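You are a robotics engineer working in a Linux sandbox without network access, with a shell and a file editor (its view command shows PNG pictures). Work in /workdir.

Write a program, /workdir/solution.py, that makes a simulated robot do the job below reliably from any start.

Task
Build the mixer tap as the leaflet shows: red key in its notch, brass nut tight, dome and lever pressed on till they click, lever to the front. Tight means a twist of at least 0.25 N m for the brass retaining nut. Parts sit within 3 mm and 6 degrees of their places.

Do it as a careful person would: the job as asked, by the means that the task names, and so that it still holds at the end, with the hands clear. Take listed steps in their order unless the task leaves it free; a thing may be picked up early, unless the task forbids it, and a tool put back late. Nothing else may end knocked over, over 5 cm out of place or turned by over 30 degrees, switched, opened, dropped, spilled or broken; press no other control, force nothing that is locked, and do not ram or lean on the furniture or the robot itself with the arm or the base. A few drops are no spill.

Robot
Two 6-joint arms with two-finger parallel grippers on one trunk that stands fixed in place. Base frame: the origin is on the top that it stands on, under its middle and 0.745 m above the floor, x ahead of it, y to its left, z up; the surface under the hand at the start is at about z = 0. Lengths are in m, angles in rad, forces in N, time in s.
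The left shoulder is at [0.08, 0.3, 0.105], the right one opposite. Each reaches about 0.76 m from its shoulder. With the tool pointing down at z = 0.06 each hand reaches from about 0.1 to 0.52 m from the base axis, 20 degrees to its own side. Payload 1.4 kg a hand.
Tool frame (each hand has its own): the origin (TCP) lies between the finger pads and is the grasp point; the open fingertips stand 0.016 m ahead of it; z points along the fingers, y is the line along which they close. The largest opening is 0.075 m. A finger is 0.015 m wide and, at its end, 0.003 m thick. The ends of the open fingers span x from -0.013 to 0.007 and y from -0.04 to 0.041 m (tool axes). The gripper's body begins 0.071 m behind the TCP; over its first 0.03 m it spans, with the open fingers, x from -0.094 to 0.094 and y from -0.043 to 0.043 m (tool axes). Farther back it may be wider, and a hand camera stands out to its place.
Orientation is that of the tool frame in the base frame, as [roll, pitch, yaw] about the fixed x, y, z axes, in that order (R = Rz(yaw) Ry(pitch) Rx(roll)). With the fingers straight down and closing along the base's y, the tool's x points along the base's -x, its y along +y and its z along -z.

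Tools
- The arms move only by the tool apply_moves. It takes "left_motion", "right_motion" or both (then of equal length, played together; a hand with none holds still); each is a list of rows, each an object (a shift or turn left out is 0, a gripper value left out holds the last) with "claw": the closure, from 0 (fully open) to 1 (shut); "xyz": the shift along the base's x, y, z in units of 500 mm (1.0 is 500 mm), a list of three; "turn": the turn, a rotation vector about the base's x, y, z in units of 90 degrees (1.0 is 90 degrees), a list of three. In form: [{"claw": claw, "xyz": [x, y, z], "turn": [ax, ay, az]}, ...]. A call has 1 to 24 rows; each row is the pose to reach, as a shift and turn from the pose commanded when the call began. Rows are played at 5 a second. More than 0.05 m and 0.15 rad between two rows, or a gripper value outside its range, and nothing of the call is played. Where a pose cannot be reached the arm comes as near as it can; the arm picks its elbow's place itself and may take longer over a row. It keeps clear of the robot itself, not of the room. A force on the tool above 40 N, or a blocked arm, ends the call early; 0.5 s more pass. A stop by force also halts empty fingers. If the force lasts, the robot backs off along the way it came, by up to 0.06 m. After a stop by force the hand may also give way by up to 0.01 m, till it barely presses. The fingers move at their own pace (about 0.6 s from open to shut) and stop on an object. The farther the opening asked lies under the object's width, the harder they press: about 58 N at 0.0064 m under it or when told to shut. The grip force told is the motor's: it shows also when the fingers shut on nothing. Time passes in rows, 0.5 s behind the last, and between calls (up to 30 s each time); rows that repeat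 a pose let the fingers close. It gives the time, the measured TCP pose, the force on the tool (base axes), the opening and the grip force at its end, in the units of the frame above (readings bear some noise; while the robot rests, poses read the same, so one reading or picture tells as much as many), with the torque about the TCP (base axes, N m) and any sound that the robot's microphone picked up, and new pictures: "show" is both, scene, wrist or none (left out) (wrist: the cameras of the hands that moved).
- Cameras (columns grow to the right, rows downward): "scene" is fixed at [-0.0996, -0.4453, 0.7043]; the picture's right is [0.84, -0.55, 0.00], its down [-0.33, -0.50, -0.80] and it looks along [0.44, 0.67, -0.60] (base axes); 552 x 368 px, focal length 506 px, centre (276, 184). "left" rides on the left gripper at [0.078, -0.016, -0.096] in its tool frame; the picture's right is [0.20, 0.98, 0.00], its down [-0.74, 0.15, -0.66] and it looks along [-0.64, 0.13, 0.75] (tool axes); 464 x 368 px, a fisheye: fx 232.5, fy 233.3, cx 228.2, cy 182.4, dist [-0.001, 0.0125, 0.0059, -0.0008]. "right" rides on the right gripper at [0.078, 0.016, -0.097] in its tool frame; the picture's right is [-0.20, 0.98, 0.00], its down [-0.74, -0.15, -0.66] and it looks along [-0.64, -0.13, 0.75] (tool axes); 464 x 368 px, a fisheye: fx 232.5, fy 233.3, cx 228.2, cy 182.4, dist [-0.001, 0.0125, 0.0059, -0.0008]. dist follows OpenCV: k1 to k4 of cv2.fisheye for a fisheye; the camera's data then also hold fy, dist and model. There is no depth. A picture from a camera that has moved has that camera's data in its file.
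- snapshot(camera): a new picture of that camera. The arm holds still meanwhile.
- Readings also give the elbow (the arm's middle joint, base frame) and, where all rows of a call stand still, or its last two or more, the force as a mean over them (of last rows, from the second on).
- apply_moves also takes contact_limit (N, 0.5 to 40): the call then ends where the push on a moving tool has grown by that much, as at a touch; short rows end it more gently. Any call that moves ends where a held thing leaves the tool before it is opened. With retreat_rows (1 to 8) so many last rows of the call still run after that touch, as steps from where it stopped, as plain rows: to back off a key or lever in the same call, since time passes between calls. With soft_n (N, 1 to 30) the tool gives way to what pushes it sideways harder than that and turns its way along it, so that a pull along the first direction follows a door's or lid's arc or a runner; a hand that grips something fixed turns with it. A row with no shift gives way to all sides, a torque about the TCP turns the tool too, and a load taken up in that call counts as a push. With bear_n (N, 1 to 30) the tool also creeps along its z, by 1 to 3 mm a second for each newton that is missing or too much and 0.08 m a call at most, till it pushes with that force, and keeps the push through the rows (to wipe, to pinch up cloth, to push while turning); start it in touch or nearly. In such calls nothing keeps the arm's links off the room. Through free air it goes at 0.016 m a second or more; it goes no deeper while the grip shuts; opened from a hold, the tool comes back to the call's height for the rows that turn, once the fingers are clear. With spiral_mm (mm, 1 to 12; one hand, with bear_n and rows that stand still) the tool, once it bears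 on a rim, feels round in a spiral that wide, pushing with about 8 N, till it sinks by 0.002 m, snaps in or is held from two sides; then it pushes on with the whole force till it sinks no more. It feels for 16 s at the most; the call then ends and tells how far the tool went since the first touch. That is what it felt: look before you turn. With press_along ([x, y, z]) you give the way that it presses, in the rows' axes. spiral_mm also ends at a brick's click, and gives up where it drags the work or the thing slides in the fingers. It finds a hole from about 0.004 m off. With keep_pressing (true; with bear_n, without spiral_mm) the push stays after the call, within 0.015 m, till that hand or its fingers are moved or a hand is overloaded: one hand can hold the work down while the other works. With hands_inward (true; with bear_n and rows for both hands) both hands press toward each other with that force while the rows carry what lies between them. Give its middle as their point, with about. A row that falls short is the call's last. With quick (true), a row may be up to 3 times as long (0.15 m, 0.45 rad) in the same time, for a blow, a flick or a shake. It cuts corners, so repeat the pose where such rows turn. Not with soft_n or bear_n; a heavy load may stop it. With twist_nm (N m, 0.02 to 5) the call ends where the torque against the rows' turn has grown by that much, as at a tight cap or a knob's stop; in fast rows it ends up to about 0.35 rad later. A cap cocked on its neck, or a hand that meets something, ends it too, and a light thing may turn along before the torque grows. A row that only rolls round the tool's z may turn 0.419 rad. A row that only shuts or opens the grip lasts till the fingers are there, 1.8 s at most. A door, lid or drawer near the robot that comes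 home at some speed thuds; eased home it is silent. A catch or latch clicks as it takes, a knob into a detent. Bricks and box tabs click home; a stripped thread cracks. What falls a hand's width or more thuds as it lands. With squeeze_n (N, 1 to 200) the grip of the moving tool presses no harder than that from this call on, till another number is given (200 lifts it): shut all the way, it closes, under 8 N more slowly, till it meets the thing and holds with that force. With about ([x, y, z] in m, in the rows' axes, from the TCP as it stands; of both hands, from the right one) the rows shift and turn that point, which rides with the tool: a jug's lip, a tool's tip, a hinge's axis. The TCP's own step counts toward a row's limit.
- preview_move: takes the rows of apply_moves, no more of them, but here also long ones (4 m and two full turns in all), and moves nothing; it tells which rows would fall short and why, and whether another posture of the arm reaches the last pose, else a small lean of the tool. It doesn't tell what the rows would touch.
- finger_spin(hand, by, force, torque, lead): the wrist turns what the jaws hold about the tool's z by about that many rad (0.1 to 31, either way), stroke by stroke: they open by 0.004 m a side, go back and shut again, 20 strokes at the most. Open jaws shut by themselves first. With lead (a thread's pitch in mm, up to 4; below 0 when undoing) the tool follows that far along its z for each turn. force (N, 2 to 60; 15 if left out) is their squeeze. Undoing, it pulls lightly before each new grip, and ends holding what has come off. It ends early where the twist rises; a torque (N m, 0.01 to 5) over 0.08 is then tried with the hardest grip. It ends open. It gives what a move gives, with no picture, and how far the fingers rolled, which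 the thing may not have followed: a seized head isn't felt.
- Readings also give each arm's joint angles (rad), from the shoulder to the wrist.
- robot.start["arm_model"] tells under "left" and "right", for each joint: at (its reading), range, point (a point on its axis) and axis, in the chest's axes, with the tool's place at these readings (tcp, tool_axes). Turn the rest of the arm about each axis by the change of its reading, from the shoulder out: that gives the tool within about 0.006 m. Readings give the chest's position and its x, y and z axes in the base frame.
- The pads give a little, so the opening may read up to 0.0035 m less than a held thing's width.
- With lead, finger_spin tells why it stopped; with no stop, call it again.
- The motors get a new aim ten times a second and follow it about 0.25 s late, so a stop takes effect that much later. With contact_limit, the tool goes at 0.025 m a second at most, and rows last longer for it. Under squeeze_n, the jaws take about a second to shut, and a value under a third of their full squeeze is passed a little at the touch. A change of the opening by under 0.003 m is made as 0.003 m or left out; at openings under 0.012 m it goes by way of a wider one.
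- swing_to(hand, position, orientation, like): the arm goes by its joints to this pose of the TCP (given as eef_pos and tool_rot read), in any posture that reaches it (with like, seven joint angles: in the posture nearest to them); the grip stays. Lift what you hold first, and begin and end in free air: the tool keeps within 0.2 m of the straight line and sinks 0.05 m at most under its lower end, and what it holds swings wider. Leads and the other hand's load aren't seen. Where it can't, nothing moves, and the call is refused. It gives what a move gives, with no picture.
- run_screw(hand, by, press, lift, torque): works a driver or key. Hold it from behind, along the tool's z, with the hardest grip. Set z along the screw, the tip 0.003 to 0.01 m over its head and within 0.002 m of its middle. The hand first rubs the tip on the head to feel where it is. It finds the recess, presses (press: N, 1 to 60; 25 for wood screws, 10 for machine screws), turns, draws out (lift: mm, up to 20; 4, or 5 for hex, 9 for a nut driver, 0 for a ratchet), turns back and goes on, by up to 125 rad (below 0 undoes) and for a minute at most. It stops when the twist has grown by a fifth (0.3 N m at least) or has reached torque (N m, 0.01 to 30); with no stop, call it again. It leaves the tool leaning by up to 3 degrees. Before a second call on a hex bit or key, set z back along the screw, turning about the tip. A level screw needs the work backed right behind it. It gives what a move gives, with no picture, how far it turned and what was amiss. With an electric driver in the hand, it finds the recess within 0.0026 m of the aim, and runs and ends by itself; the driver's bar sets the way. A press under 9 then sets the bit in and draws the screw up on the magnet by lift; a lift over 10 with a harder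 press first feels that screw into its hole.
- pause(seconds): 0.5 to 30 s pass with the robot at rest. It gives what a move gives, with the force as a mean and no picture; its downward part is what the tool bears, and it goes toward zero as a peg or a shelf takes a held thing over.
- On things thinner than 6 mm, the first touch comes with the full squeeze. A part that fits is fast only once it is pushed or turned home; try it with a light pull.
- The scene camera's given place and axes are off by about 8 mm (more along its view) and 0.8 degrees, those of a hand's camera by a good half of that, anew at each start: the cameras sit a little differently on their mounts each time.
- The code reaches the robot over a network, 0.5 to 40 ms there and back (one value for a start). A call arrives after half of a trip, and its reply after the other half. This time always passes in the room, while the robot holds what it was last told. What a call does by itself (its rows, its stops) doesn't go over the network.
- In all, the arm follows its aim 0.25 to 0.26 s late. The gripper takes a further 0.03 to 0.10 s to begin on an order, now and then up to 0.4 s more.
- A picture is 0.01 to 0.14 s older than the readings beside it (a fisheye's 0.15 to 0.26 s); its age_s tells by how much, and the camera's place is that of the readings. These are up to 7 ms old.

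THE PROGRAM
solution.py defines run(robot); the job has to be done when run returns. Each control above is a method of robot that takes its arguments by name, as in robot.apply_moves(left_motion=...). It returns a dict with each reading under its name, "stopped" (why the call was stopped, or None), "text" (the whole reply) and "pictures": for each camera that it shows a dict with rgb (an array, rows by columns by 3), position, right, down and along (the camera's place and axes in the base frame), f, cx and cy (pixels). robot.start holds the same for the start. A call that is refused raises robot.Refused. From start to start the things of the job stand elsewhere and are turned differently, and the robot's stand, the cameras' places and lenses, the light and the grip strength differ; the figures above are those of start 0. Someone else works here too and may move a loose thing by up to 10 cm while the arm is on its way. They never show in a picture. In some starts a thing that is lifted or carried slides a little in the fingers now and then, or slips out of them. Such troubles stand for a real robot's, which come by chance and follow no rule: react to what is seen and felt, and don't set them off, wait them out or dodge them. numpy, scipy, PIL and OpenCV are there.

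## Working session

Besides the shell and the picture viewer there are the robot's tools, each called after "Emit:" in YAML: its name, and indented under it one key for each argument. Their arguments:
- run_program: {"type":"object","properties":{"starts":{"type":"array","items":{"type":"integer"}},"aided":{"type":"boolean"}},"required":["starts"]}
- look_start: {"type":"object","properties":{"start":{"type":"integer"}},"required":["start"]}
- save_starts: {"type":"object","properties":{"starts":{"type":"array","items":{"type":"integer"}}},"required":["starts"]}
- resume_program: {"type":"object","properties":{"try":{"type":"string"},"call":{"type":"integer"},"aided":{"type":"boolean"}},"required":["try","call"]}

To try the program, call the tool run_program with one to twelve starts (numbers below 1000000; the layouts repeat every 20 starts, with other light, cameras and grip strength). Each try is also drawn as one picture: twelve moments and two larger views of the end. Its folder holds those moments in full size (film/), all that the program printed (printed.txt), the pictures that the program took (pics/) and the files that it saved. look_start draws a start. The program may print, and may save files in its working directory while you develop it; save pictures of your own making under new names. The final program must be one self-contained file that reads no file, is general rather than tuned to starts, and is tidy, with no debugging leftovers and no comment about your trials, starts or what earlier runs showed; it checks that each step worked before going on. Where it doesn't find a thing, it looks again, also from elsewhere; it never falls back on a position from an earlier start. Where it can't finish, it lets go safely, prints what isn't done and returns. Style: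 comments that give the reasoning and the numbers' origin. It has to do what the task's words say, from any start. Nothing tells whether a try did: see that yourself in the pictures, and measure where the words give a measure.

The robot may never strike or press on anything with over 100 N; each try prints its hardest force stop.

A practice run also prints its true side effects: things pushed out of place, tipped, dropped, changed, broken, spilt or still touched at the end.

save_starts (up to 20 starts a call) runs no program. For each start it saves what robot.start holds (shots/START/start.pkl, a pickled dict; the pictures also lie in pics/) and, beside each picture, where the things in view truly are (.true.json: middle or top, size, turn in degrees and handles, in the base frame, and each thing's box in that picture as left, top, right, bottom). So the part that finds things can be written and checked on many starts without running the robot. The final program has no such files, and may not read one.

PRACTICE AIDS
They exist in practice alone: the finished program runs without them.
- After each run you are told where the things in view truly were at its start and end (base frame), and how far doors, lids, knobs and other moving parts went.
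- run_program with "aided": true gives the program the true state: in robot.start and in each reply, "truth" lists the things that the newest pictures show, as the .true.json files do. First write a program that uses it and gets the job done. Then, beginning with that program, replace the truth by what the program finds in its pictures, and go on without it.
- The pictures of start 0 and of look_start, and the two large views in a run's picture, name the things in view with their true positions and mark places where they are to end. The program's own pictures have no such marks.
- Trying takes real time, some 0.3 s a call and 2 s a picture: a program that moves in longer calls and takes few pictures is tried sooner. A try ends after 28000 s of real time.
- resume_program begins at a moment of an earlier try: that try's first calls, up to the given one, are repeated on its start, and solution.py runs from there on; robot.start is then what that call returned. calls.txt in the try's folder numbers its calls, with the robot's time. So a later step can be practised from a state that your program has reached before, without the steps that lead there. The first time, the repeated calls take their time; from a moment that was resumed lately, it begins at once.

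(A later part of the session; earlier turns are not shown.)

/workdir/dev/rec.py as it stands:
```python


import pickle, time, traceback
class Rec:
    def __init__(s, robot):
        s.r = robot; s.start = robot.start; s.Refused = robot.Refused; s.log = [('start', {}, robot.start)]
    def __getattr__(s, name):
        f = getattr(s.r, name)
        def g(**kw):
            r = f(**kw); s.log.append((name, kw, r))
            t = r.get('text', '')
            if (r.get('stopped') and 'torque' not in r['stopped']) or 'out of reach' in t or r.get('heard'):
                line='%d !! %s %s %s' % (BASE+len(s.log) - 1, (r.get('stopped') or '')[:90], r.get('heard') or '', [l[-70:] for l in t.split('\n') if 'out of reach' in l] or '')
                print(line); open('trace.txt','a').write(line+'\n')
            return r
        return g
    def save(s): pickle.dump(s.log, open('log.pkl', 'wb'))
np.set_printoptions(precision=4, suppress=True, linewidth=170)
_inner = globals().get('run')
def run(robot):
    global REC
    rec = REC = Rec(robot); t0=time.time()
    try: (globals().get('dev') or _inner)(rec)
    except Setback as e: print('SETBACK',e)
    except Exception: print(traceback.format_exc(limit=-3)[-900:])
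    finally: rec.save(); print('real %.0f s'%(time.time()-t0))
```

```bash
cd /workdir; wc -l src/*.py dev/*.py; cat build.sh; ls runs | tail -20
```

```text
   169 src/10_math.py
   322 src/20_view.py
    70 src/30_parts.py
   185 src/40_calib.py
   200 src/50_rig.py
    53 src/60_survey.py
   170 src/70_plan.py
   109 src/80_steps.py
   318 src/90_job.py
    14 dev/all.py
    49 dev/ba.py
    54 dev/ba2.py
    41 dev/base.py
    57 dev/bot.py
    24 dev/cam.py
    54 dev/d0.py
    50 dev/dims.py
    23 dev/e1.py
    30 dev/e2.py
    27 dev/e3.py
    21 dev/e4.py
    48 dev/finger.py
     1 dev/full.py
    28 dev/kin.py
    89 dev/lib.py
    16 dev/m1.py
    14 dev/m2.py
    16 dev/m3.py
    11 dev/m4.py
    14 dev/mont.py
    26 dev/rec.py
     5 dev/s1.py
  2308 total
#!/bin/bash
# build.sh            -> final program
# build.sh rec        -> final program + recorder
# build.sh NAME       -> sources + recorder + dev/d0.py + dev/NAME.py (defines dev(robot))
cd /workdir
if [ -z "$1" ]; then cat src/*.py > solution.py
elif [ "$1" = rec ]; then cat src/*.py dev/rec.py > solution.py
else cat src/*.py dev/rec.py dev/d0.py dev/$1.py > solution.py; fi
python3 -m py_compile solution.py && wc -l solution.py
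009_start13
009_start14
009_start15
009_start16
009_start17
009_start18
009_start19
010_start2
011_start2
012_start2
013_start2
014_start2
015_start2
016_start2
017_start2
018_start2
019_start2
020_start2
021_start2
022_start0
```

```bash
cd /workdir; cat src/10_math.py src/20_view.py src/30_parts.py
```

```text
import collections
import copy
import functools
import itertools

import cv2
import numpy as np
from scipy.spatial.transform import Rotation

MM = 0.001
DEG = np.pi / 180
UP = np.array([0.0, 0.0, 1.0])


class Setback(Exception):
    """A step did not work out; the text says what was seen or felt."""


# ---------------------------------------------------------------- poses
# A pose is a 4 x 4 matrix. All helpers also take stacks of them.

def pose_of(position=(0, 0, 0), rotation=None):
    position = np.asarray(position, float)
    rotation = np.eye(3) if rotation is None else rotation
    pose = np.zeros(np.broadcast_shapes(position.shape[:-1], rotation.shape[:-2]) + (4, 4))
    pose[..., :3, :3], pose[..., :3, 3], pose[..., 3, 3] = rotation, position, 1
    return pose


def shift(x=0.0, y=0.0, z=0.0):
    return pose_of(np.stack(np.broadcast_arrays(x, y, z), -1))


def turn(axis, angle):
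    """The pose that turns about x (0), y (1) or z (2)."""
    i, j = (axis + 1) % 3, (axis + 2) % 3
    pose = np.tile(np.eye(4), np.shape(angle) + (1, 1))
    pose[..., i, i] = pose[..., j, j] = np.cos(angle)
    pose[..., j, i], pose[..., i, j] = np.sin(angle), -np.sin(angle)
    return pose


def twist(values):
    """The pose for a shift (first three values) and a rotation vector."""
    values = np.asarray(values, float)
    return pose_of(values[:3], cv2.Rodrigues(values[3:].copy())[0])


def inverse(pose):
    return np.linalg.inv(pose)


def carry(pose, points):
    return np.asarray(points, float) @ np.swapaxes(pose[..., :3, :3], -1, -2) + pose[..., None, :3, 3] \
        if np.ndim(points) > 1 else pose[..., :3, :3] @ np.asarray(points, float) + pose[..., :3, 3]


def gap(start, goal):
    """Shift and rotation vector from one pose to another, in base axes."""
    spin = Rotation.from_matrix(goal[:3, :3] @ start[:3, :3].T).as_rotvec()
    return np.r_[goal[:3, 3] - start[:3, 3], spin]


def moved(pose, change):
    """The pose after a change as gap() gives it."""
    return pose_of(pose[:3, 3] + change[:3], twist(change)[:3, :3] @ pose[:3, :3])


def blend(start, goal, steps):
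    change = gap(start, goal)
    return np.array([moved(start, change * k / steps) for k in range(1, steps + 1)])


def yaw_of(pose):
    return np.arctan2(pose[1, 0] - pose[0, 1], pose[0, 0] + pose[1, 1])


def lean_of(pose):
    return np.arccos(np.clip(pose[2, 2], -1, 1))


def wrap(angle):
    return (angle + np.pi) % (2 * np.pi) - np.pi


def unit(vectors):
    return vectors / (np.linalg.norm(vectors, axis=-1, keepdims=True) + 1e-12)


def length(vectors):
    return np.linalg.norm(vectors, axis=-1)


# ---------------------------------------------------------------- arm kinematics
# Link sizes and joint ranges are those of robot.start["arm_model"], with the
# angles counted from the posture "upper arm upright, fingers straight down".

FINGERS_DOWN = turn(1, np.pi)
SHOULDER = np.array([0.02, 0.0, 0.105])
UPPER_ARM = 0.264
FOREARM = np.array([0.245, 0.0, 0.06])
WRIST_DROP = 0.074
WRIST_TO_TCP = np.array([0.044, 0.0, 0.1663])
JOINT_LOW = np.array([-2.58, -1.536, -1.536, -3.107, -1.536, -2.059])
JOINT_HIGH = np.array([2.58, 2.059, 1.483, -0.035, 1.536, 2.059])


def links(foot, joints):
    """Poses of the five joints from the shoulder on, and of the tool, at these angles."""
    q = np.moveaxis(np.asarray(joints, float), -1, 0)
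    shoulder = shift(*foot) @ turn(2, q[0]) @ shift(*SHOULDER) @ turn(1, q[1])
    elbow = shoulder @ shift(z=UPPER_ARM) @ turn(1, q[2])
    pitch = elbow @ shift(*FOREARM) @ turn(1, q[3])
    side = pitch @ shift(z=-WRIST_DROP) @ turn(0, q[4])
    roll = side @ turn(2, q[5])
    return shoulder, elbow, pitch, side, roll, roll @ FINGERS_DOWN @ shift(*WRIST_TO_TCP)


def tool_at(foot, joints):
    return links(foot, joints)[-1]


def weight_torques(joints):
    """Roughly what the arm's weight loads each joint with (N m): 7 N each at elbow, wrist and hand."""
    frames = links(np.zeros(3), joints)
    weights = [frames[1][..., :3, 3], frames[2][..., :3, 3], carry(frames[5], (-0.02, 0, -0.11))]
    torques = np.zeros(np.shape(joints))
    for k, axis in enumerate((1, 1, 1, 0, 2)):
        for centre in weights[min(k, 2):]:
            torques[..., k + 1] += 7 * (np.cross(UP, centre - frames[k][..., :3, 3]) * frames[k][..., :3, axis]).sum(-1)
    return torques


def jacobian(joints, point):
    """Shift of a point (from the foot) and turn of the tool for each joint's turn."""
    frames = (np.eye(4),) + links(np.zeros(3), joints)
    axes = np.array([frame[:3, axis] for frame, axis in zip(frames, (2, 1, 1, 1, 0, 2))])
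    return np.hstack([np.cross(axes, point - np.array(frames)[:6, :3, 3]), axes]).T


def joints_for(foot, tool):
    """Joint angles (elbow up) for a tool pose; NaN where it is too far away."""
    centre = carry(tool, -WRIST_TO_TCP) - foot
    swing = np.arctan2(centre[..., 1], centre[..., 0])
    r = turn(2, -swing) @ tool @ FINGERS_DOWN
    pitch = np.arctan2(r[..., 0, 2], r[..., 2, 2])
    side = -np.arcsin(np.clip(r[..., 1, 2], -1, 1))
    roll = np.arctan2(r[..., 1, 0], r[..., 1, 1])
    out = np.hypot(centre[..., 0], centre[..., 1]) + WRIST_DROP * np.sin(pitch) - SHOULDER[0]
    high = centre[..., 2] + WRIST_DROP * np.cos(pitch) - SHOULDER[2]
    fore = length(FOREARM)
    with np.errstate(invalid="ignore"):
        bend = np.arccos((out ** 2 + high ** 2 - UPPER_ARM ** 2 - fore ** 2) / (2 * UPPER_ARM * fore))
    lift = np.arctan2(out, high) - np.arctan2(fore * np.sin(bend), UPPER_ARM + fore * np.cos(bend))
    elbow = bend - np.arctan2(FOREARM[0], FOREARM[2])
    return np.stack([swing, lift, elbow, pitch - lift - elbow, side, roll], -1)


def joint_room(joints):
    """Least distance of any joint from its end stop; negative where out of reach."""
    return np.nan_to_num(np.minimum(joints - JOINT_LOW, JOINT_HIGH - joints).min(-1), nan=-1.0)


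def leaning(heading, lean):
    """Tool orientation whose fingers lean from straight down toward a heading.

    The jaws then close level, and the camera looks from the near side.
    """
    return turn(2, heading) @ turn(1, -np.asarray(lean)) @ FINGERS_DOWN


# ---------------------------------------------------------------- pictures

class View:
    """A picture with the best known pose of its camera (axes: right, down, along)."""

    def __init__(self, picture):
        self.rgb = np.asarray(picture["rgb"])
        self.focal = np.array([picture["f"], picture.get("fy", picture["f"])])
        self.centre = np.array([picture["cx"], picture["cy"]])
        self.bend = np.r_[picture["dist"][::-1], 1] if picture.get("model") == "fisheye" else None
        u, _, v = np.linalg.svd(np.column_stack([picture[k] for k in ("right", "down", "along")]))
        self.pose = pose_of(picture["position"], u @ v)
        self.hand = self.reading = self.opening = self.tool = None

        # Brightness and two colour differences, doubled: brass and bare board
        # often differ in colour alone.
        red, green, blue = np.moveaxis(cv2.GaussianBlur(self.rgb.astype(np.float32), (0, 0), 0.6), -1, 0)
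        grey = (red + green + blue) / 3
        self.tones = np.dstack([grey, red - green, (red + green) / 2 - blue])
        self.in_frame = np.ones(grey.shape, np.uint8)
        if self.bend is not None:
            rows, columns = np.indices(grey.shape)
            self.in_frame[np.hypot(columns - self.centre[0], rows - self.centre[1]) > self.focal[0] * 1.02] = 0
        self.clear = self.in_frame

    @property
    def eye(self):
        return self.pose[:3, 3]

    def project(self, points):
        local = (np.asarray(points, float) - self.eye) @ self.pose[:3, :3]
        if self.bend is None:
            return self.centre + self.focal * local[..., :2] / np.maximum(local[..., 2:], 1e-6)
        across = length(local[..., :2]) + 1e-12
        angle = np.minimum(np.arctan2(across, local[..., 2]), 1.7)
        return self.centre + self.focal * local[..., :2] * (angle * np.polyval(self.bend, angle ** 2) / across)[..., None]

    def own_rays(self, pixels):
        """Unit rays through pixels, in the camera's axes."""
        flat = (np.asarray(pixels, float) - self.centre) / self.focal
        if self.bend is None:
            return unit(np.concatenate([flat, np.ones_like(flat[..., :1])], -1))
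        seen = angle = length(flat)[..., None] + 1e-12
        for _ in range(5):
            angle = seen / np.polyval(self.bend, angle ** 2)
        return np.concatenate([flat * np.sin(angle) / seen, np.cos(angle)], -1)

    def rays(self, pixels):
        return self.own_rays(pixels) @ self.pose[:3, :3].T

    def on_level(self, pixels, height):
        """Where the rays through pixels meet the level plane at this height."""
        rays = self.rays(pixels)
        return self.eye + rays * (height - self.eye[2]) / np.minimum(rays[..., 2:], -1e-3)

    def shows(self, pixels, mask=None):
        return sample(self.clear if mask is None else mask, pixels, cv2.INTER_NEAREST) > 0


def sample(image, pixels, how=cv2.INTER_LINEAR):
    """The image's values at an array of pixels; zero outside it."""
    flat = np.asarray(pixels, np.float32).reshape(-1, 2)
    count = len(flat)
    # cv2.remap wants a map with sides under 32768.
    grid = np.zeros((count // 1024 + 1, 1024, 2), np.float32)
    grid.reshape(-1, 2)[:count] = flat
    values = cv2.remap(image, grid, None, how)
    return values.reshape((-1,) + image.shape[2:])[:count].reshape(np.shape(pixels)[:-1] + image.shape[2:])


# ---------------------------------------------------------------- shapes
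# Every solid gives its contours as seen from an eye (points and directions)
# and tells how far points lie from it.

class Lathe:
    """A solid of revolution about z, from a closed anticlockwise profile.

    The profile's corners are (radius, height) in mm; those with a third
    entry are sharp and show as rings.
    """

    CELL, MARGIN = 0.25, 20

    def __init__(self, profile, pose=None):
        self.pose = np.eye(4) if pose is None else pose
        corners = np.array([corner[:2] for corner in profile], float)
        sharp = [len(corner) > 2 for corner in profile]
        self.rings = corners[sharp] * MM
        sides = np.roll(corners, -1, 0) - corners
        normals = unit(np.column_stack([sides[:, 1], -sides[:, 0]]))
        smooth = unit(normals + np.roll(normals, 1, 0))
        self.walls = []
        for k, side in enumerate(sides):
            following = (k + 1) % len(sides)
            first = normals[k] if sharp[k] else smooth[k]
            last = normals[k] if sharp[following] else smooth[following]
            if max(first[0], last[0]) > 0.05:
                part = np.linspace(0, 1, int(length(side) / 1.5) + 2)[:, None]
                self.walls.append(((corners[k] + part * side) * MM, unit(first + part * (last - first))))
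        self.low = corners[:, 1].min() - self.MARGIN
        cells = np.round((corners - [0, self.low]) / self.CELL).astype(np.int32)
        section = np.zeros(cells.max(0)[::-1] + int(self.MARGIN / self.CELL), np.uint8)
        cv2.fillPoly(section, [cells], 1)
        self.field = (cv2.distanceTransform(1 - section, cv2.DIST_L2, 5)
                      - cv2.distanceTransform(section, cv2.DIST_L2, 5)) * self.CELL * MM

    def contours(self, eye, spacing):
        points, directions = [np.zeros((0, 3))], [np.zeros((0, 3))]
        for radius, height in self.rings:
            angle = np.linspace(0, 2 * np.pi, max(8, int(2 * np.pi * radius / spacing)), endpoint=False)
            points.append(np.column_stack([radius * np.cos(angle), radius * np.sin(angle), np.full_like(angle, height)]))
            directions.append(np.column_stack([-np.sin(angle), np.cos(angle), 0 * angle]))
        away, bearing = np.hypot(eye[0], eye[1]) + 1e-9, np.arctan2(eye[1], eye[0])
        for places, normals in self.walls:
            # The outline is where the surface's normal is square to the line
            # of sight. Solve for the angle on a fine profile, then thin it out.
            fine = np.linspace(0, len(places) - 1, 12 * len(places))
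            r, h, nr, nh = (np.interp(fine, np.arange(len(places)), v) for v in (*places.T, *normals.T))
            cosine = (nr * r + nh * (h - eye[2])) / (np.maximum(nr, 1e-6) * away)
            r, h, nr, nh, cosine = (v[np.abs(cosine) <= 1] for v in (r, h, nr, nh, cosine))
            for hand in (-1, 1) if len(r) > 1 else ():
                angle = bearing + hand * np.arccos(cosine)
                point = np.column_stack([r * np.cos(angle), r * np.sin(angle), h])
                normal = np.column_stack([nr * np.cos(angle), nr * np.sin(angle), nh])
                direction = unit(np.cross(normal, point - eye))
                run = np.r_[0, np.cumsum(np.abs((np.diff(point, axis=0) * direction[1:]).sum(1)))]
                keep = np.unique(np.searchsorted(run, np.arange(spacing / 2, run[-1], spacing)))
                points.append(point[keep])
                directions.append(direction[keep])
        return np.vstack(points), np.vstack(directions)

    def distance(self, points):
        cells = np.stack([np.hypot(points[..., 0], points[..., 1]) / MM, points[..., 2] / MM - self.low], -1) / self.CELL
        within = np.clip(cells, 0, np.array(self.field.shape[::-1]) - 1)
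        return sample(self.field, within, cv2.INTER_NEAREST) + length(cells - within) * self.CELL * MM


class Block:
    """A box between two corners (mm); its edges stop short of rounded corners."""

    def __init__(self, low, high, pose=None, rounded=0.0):
        self.pose = np.eye(4) if pose is None else pose
        self.low, self.high, self.rounded = np.array(low) * MM, np.array(high) * MM, rounded * MM

    def contours(self, eye, spacing):
        points, directions = [], []
        for axis in range(2 if self.rounded else 3):
            first, last = self.low[axis] + self.rounded, self.high[axis] - self.rounded
            count = max(1, int(round((last - first) / spacing)))
            for sides in itertools.product((self.low, self.high), repeat=2):
                edge = np.empty((count, 3))
                edge[:, axis] = first + (np.arange(count) + 0.5) * (last - first) / count
                for side, other in zip(sides, ((axis + 1) % 3, (axis + 2) % 3)):
                    edge[:, other] = side[other]
                points.append(edge)
                directions.append(np.tile(np.eye(3)[axis], (count, 1)))
        return np.vstack(points), np.vstack(directions)

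    def distance(self, points):
        beyond = np.maximum(self.low - points, points - self.high)
        return length(np.maximum(beyond, 0)) + np.minimum(beyond.max(-1), 0)


def rod(start, end, radius):
    """A round bar between two points (mm) whose ends do not show."""
    start, end = np.array(start, float), np.array(end, float)
    along = unit(end - start)
    size = length(end - start)
    axes = np.column_stack([[1, 0, 0], np.cross(along, [1, 0, 0]), along])
    bar = Lathe([(0, 0), (radius, 0, 1), (radius, size, 1), (0, size)], pose_of(start * MM, axes))
    bar.rings = []
    return bar


def placed(shape, pose):
    """The same solids, moved to a pose."""
    solids = [copy.copy(solid) for solid in shape]
    for solid in solids:
        solid.pose = pose @ solid.pose
    return solids


def distance_to(shape, points):
    """How far points (in the shape's axes) lie from its solids; negative inside."""
    return np.min([solid.distance(carry(inverse(solid.pose), points)) for solid in shape], 0)


def seen_contours(shape, eye, spacing, hiding=()):
    """The contours of a list of solids that an eye can see, in the shape's axes.

    hiding lists other shapes, with their poses in these axes.
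    """
    points, directions = [], []
    for solid in shape:
        own, along = solid.contours(carry(inverse(solid.pose), eye), spacing)
        points.append(carry(solid.pose, own))
        directions.append(along @ solid.pose[:3, :3].T)
    points, directions = np.vstack(points), np.vstack(directions)
    # Step toward the eye: finely near by, where the walls are thin.
    steps = np.r_[np.arange(1, 60, 1.2), np.arange(60, 200, 4)] * MM
    sight = points[:, None] + unit(eye - points)[:, None] * np.minimum(steps, length(eye - points)[:, None])[..., None]
    hidden = distance_to(shape, sight).min(1) < -0.6 * MM
    for other, pose in hiding:
        hidden |= distance_to(other, carry(inverse(pose), sight)).min(1) < -0.6 * MM
    return points[~hidden], directions[~hidden]


# ---------------------------------------------------------------- fitting contours to edges

STEP_PX = 0.5


def across_contours(view, points, directions, place, mask=None):
    """The contour points that the view shows, their pixels, and the normals there."""
    pixels = view.project(place(points))
    along = view.project(place(points + directions * 1e-4)) - pixels
    keep = view.shows(pixels, mask) & (length(along) > 0.005)
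    return points[keep], pixels[keep], unit(along[keep])[:, ::-1] * [1, -1]


def edge_peaks(view, pixels, normals, reach, mask=None):
    """Edges across a contour: their offsets (px) and their strengths (0 to 1)."""
    offsets = np.arange(-reach - 1.5, reach + 1.51, STEP_PX)
    line = pixels[:, None] + normals[:, None] * offsets[:, None]
    along = np.column_stack([-normals[:, 1], normals[:, 0]])[:, None]
    strips = np.array([sample(view.tones, line + k * along) for k in (-2, -1, 0, 1, 2)])
    tones = strips.mean(0)
    across = length(tones[:, 2:] - tones[:, :-2])
    # An edge that runs the contour's way changes across it, not along it.
    lengthwise = length(strips[3:].mean(0) - strips[:2].mean(0))[:, 1:-1] / 3
    slope = np.maximum(across - 0.7 * lengthwise, 0) / (tones[:, 1:-1, 0] + 25)
    before, here, after = slope[:, :-2], slope[:, 1:-1], slope[:, 2:]
    peak = (here > before) & (here >= after) & view.shows(line[:, 2:-2], mask)
    fine = np.clip(0.5 * (before - after) / np.minimum(before - 2 * here + after, -1e-9), -0.5, 0.5)
    # Grain gives slopes of about 0.01, so 0.035 counts as half an edge.
    return offsets[2:-2] + fine * STEP_PX, peak * here ** 2 / (here ** 2 + 0.035 ** 2)


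def match_edges(offsets, strengths, slopes, centre, spread, rng, tolerance=0.6):
    """The parameters that lay contour points on edges, and how well each then lies.

    A point moves by slopes @ x pixels. The parameters are scaled so that their
    prior is a unit normal about centre; they are searched within spread of 0.
    """
    order = np.argsort(-strengths, 1)[:, :max(4, offsets.shape[1] // 7)]
    grid = np.arange(offsets.min() - 2, offsets.max() + 2, STEP_PX)
    offsets, strengths = np.take_along_axis(offsets, order, 1), np.take_along_axis(strengths, order, 1)
    rows = np.arange(len(slopes))
    x, scatter = np.zeros(len(centre)), np.eye(len(centre)) * spread ** 2
    widest = np.percentile(length(slopes), 75) * spread
    # Random search, narrowing as the edges are blurred less.
    for blur in np.geomspace(max(widest / 3, 0.8), 0.8, 6) if widest > 0.8 else ():
        table = (strengths[:, None] * np.exp(-0.5 * ((grid[:, None] - offsets[:, None]) / blur) ** 2)).max(2)
        trials = np.vstack([x, rng.multivariate_normal(x, scatter, 250 * len(x))])
        cells = np.clip(np.rint((trials @ slopes.T - grid[0]) / STEP_PX), 0, len(grid) - 1).astype(int)
        score = table[rows, cells].sum(1) - ((trials - centre) ** 2).sum(1)
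        best = trials[np.argsort(-score)[:10 * len(x)]]
        x, scatter = best[0], np.atleast_2d(np.cov(best.T)) * 1.5 + np.eye(len(x)) * 1e-4
    # Then least squares on the nearest edges. Neighbouring points share their
    # errors, so each counts as if it were good to only 1.5 px.
    for blur in np.geomspace(1.0, tolerance, 8):
        support = strengths * np.exp(-0.5 * ((offsets - (slopes @ x)[:, None]) / blur) ** 2)
        nearest = support.argmax(1)
        weighted = slopes.T * support[rows, nearest] / 1.5 ** 2
        x = np.linalg.solve(weighted @ slopes + np.eye(len(x)), weighted @ offsets[rows, nearest] + centre)
    return x, support[rows, nearest]


def fit_contours(views, contours, place, size, start=None, rounds=3, spread=1.0, whole_frame=False):
    """Fit size parameters (each with a unit normal prior) to the edges in views.

    contours(view, x) gives the points and directions to be matched, and
    place(view, x, points) puts such points into the base frame. Returns the
    parameters and the support (0 to 1) of each point, view by view.
    """
    rng = np.random.default_rng(0)
    x = np.zeros(size) if start is None else np.array(start, float)
    for _ in range(rounds):
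        seen = []
        for view in views:
            points, pixels, normals = across_contours(view, *contours(view, x), lambda p: place(view, x, p),
                                                      view.in_frame if whole_frame else None)
            slopes = np.column_stack([((view.project(place(view, x + 1e-3 * e, points)) - pixels) * normals).sum(1)
                                      for e in np.eye(size)]) / 1e-3
            seen.append((pixels, normals, slopes))
        slopes = np.vstack([entry[2] for entry in seen])
        if len(slopes) < 10:
            return x, [np.zeros(0) for _ in views]
        reach = np.ceil(np.clip(2.5 * spread * np.percentile(length(slopes), 90), 3, 40))
        peaks = [edge_peaks(view, pixels, normals, reach, view.in_frame if whole_frame else None)
                 for view, (pixels, normals, _) in zip(views, seen)]
        step, support = match_edges(*(np.vstack(part) for part in zip(*peaks)), slopes, -x, spread, rng)
        x = x + step
        spread *= 0.3
    return x, np.split(support, np.cumsum([len(entry[0]) for entry in seen])[:-1])


def fit_shape(views, shape, guess, doubt, hiding=(), rider=None, heading=0.0, spacing_px=2.5):
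    """The pose of a shape near a guess, and the share of its contours that show.

    doubt gives how far off the guess may be: three shifts and three turns in
    the shape's own axes (turned by heading about its z), zero for what is
    known. If the shape rides on something, rider(view) gives that thing's
    pose and the guess is relative to it.
    """
    basis = np.kron(np.eye(2), turn(2, heading)[:3, :3]) @ np.diag(doubt)[:, np.flatnonzero(doubt)]

    def pose_in(view, x):
        return (np.eye(4) if rider is None else rider(view)) @ guess @ twist(basis @ x)

    def contours(view, x):
        back = inverse(pose_in(view, x))
        eye = carry(back, view.eye)
        return seen_contours(shape, eye, spacing_px * length(eye) / view.focal[0],
                             [(other, back @ pose) for other, pose in hiding])

    x, support = fit_contours(views, contours, lambda view, x, points: carry(pose_in(view, x), points),
                              basis.shape[1])
    support = np.concatenate(support)
    return guess @ twist(basis @ x), support.sum() / max(len(support), 30)


# ---------------------------------------------------------------- the parts
# Sizes in mm, measured in close pictures. A part's origin is the middle of its
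# underside and its front (tube, key, blade) points along -y. The tap's origin
# is the middle of the brass body's upper rim, its notch toward -y.

BOARD_Z = 9 * MM
RIM_Z = 144 * MM
SLAB = [Block((-125, -130.3, -133), (125, 39.7, -105), rounded=12)]
BODY = [Lathe([(0, -105), (28.4, -105, 1), (28.4, -102), (26.5, -100), (26.5, -77, 1), (20.8, -77, 1), (20.8, -15, 1),
               (20.7, -0.4, 1), (18, -0.4, 1), (18, -35, 1), (0, -35)])]


class Part:
    """A loose part: its shape, where the pads take it and how it goes onto the tap.

    width       across the place where the pads take it
    tip         height of the pads' ends on it
    entry       height of its underside over the rim where it first can meet the tap
    snug        the same where it is past every edge that it could hang on
    seat        the same where it is home
    push        the most force (N) that it is pressed with
    bulk        balls (x, y, z, radius) that cover it
    limb        the solids that stick out of it and that the fingers must miss
    crown       opening and height at which fingertips can press on it from above
    """

    def __init__(self, name, shape, width, tip, entry, snug, seat, push, bulk, limb=(), crown=None):
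        self.name, self.shape, self.limb, self.push = name, shape + list(limb), list(limb), push
        self.width, self.tip, self.entry, self.snug, self.seat = np.array([width, tip, entry, snug, seat]) * MM
        self.gape = self.width + 19 * MM        # opening of the jaws on their way to it
        self.bulk = np.array(bulk) * MM
        self.crown = None if crown is None else np.array(crown) * MM
        self.keyed = len(self.shape) > 1


SPOUT = Part("spout", [Lathe([(21.45, 0, 1), (25.6, 0, 1), (25.6, 59.5, 1), (21.45, 59.5, 1)])],
             width=51, tip=26, entry=0, snug=-6, seat=-77, push=14,
             bulk=[(0, 0, 18, 29), (0, 0, 40, 29), (0, -178, 58, 13), (0, -172, 79, 13)]
             + [(0, -y, 16 + 0.42 * y, 12) for y in range(40, 160, 16)],
             limb=[rod((0, -27, 29), (0, -155, 82), 9), rod((0, -178, 80), (0, -178, 52), 9)])
# Taken by the flats of its stem, so that the jaws themselves set the key's direction.
CARTRIDGE = Part("cartridge", [Lathe([(0, 0), (17.6, 0, 1), (17.6, 9, 1), (17.6, 34, 1), (11.6, 34, 1), (11.6, 49, 1), (0, 49)]),
                               Block((-4, -4.9, 49), (4, 4.9, 66.5)), Block((-2.8, -20.3, 22), (2.8, -17, 32))],
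                 width=9, tip=52, entry=0, snug=-6, seat=-35, push=30, bulk=[(0, 0, 17, 23), (0, 0, 50, 17)])
NUT = Part("nut", [Lathe([(21.3, 0, 1), (23.7, 0, 1), (23.7, 13.2, 1), (11.8, 13.2, 1), (11.8, 10.2, 1), (21.3, 10.2)])],
           width=48, tip=5.5, entry=22, snug=-1, seat=-10, push=6,
           bulk=[(x, y, 8, 13) for x in (-10, 10) for y in (-10, 10)])
DOME = Part("dome", [Lathe([(24.8, 0, 1), (27.7, 0, 1), (27.7, 14.5), (27, 17.5), (25, 21), (21.3, 24.3), (17, 26.7),
                            (12.4, 28, 1), (12.4, 19.7, 1), (24.8, 17)])],
            width=55, tip=7, entry=14, snug=-8.5, seat=-15, push=22, crown=(28, 27.5),
            bulk=[(x, y, 15, 17) for x in (-10, 10) for y in (-10, 10)])
LEVER = Part("lever", [Lathe([(0, 0), (20.2, 0, 1), (20.2, 18.9), (19.4, 21.9), (14, 24.8), (7, 25.9), (0, 26.2)])],
             width=40, tip=9, entry=32, snug=27, seat=16, push=22, crown=(12, 26),
             bulk=[(0, 0, 16, 21)] + [(0, -y, 18 + 0.11 * y, 11) for y in range(30, 100, 13)],
             limb=[Block((-8.8, -82, -2.4), (8.8, 0, 2.4), shift(0, -20 * MM, 20 * MM) @ turn(0, -0.11))])
PARTS = [SPOUT, CARTRIDGE, NUT, DOME, LEVER]

# The kit board (origin: the middle of its top, x ahead) with its rests, and the
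# leaflet that leans back just behind it.
BOARD = [Block((-155, -420, -9), (155, 420, 0))]
MAT = [Block((-115, -135, 0), (75, 135, 2))]
RESTS = [Lathe([(0, 0), (19.5, 0, 1), (19.5, 15, 1), (0, 15)], shift(60 * MM, 250 * MM)),
         Block((-76, 230, 0), (-64, 270, 55)), Block((-96, -230, 0), (-84, -190, 20))]
LEAFLET = [Block((0, -600, -50), (300, 600, 340), shift(162 * MM) @ turn(1, 25 * DEG))]
# The table and the camera's pole. Table and board count as 4 mm lower than they
# are, for fingertips may come that much nearer to them than to other things.
ROOM = [Block((-500, -900, -100), (900, 900, -4)), Block((-100, -50, 0), (50, 50, 700))]
KIT = placed(BOARD, shift(z=-4 * MM)) + RESTS + LEAFLET
```

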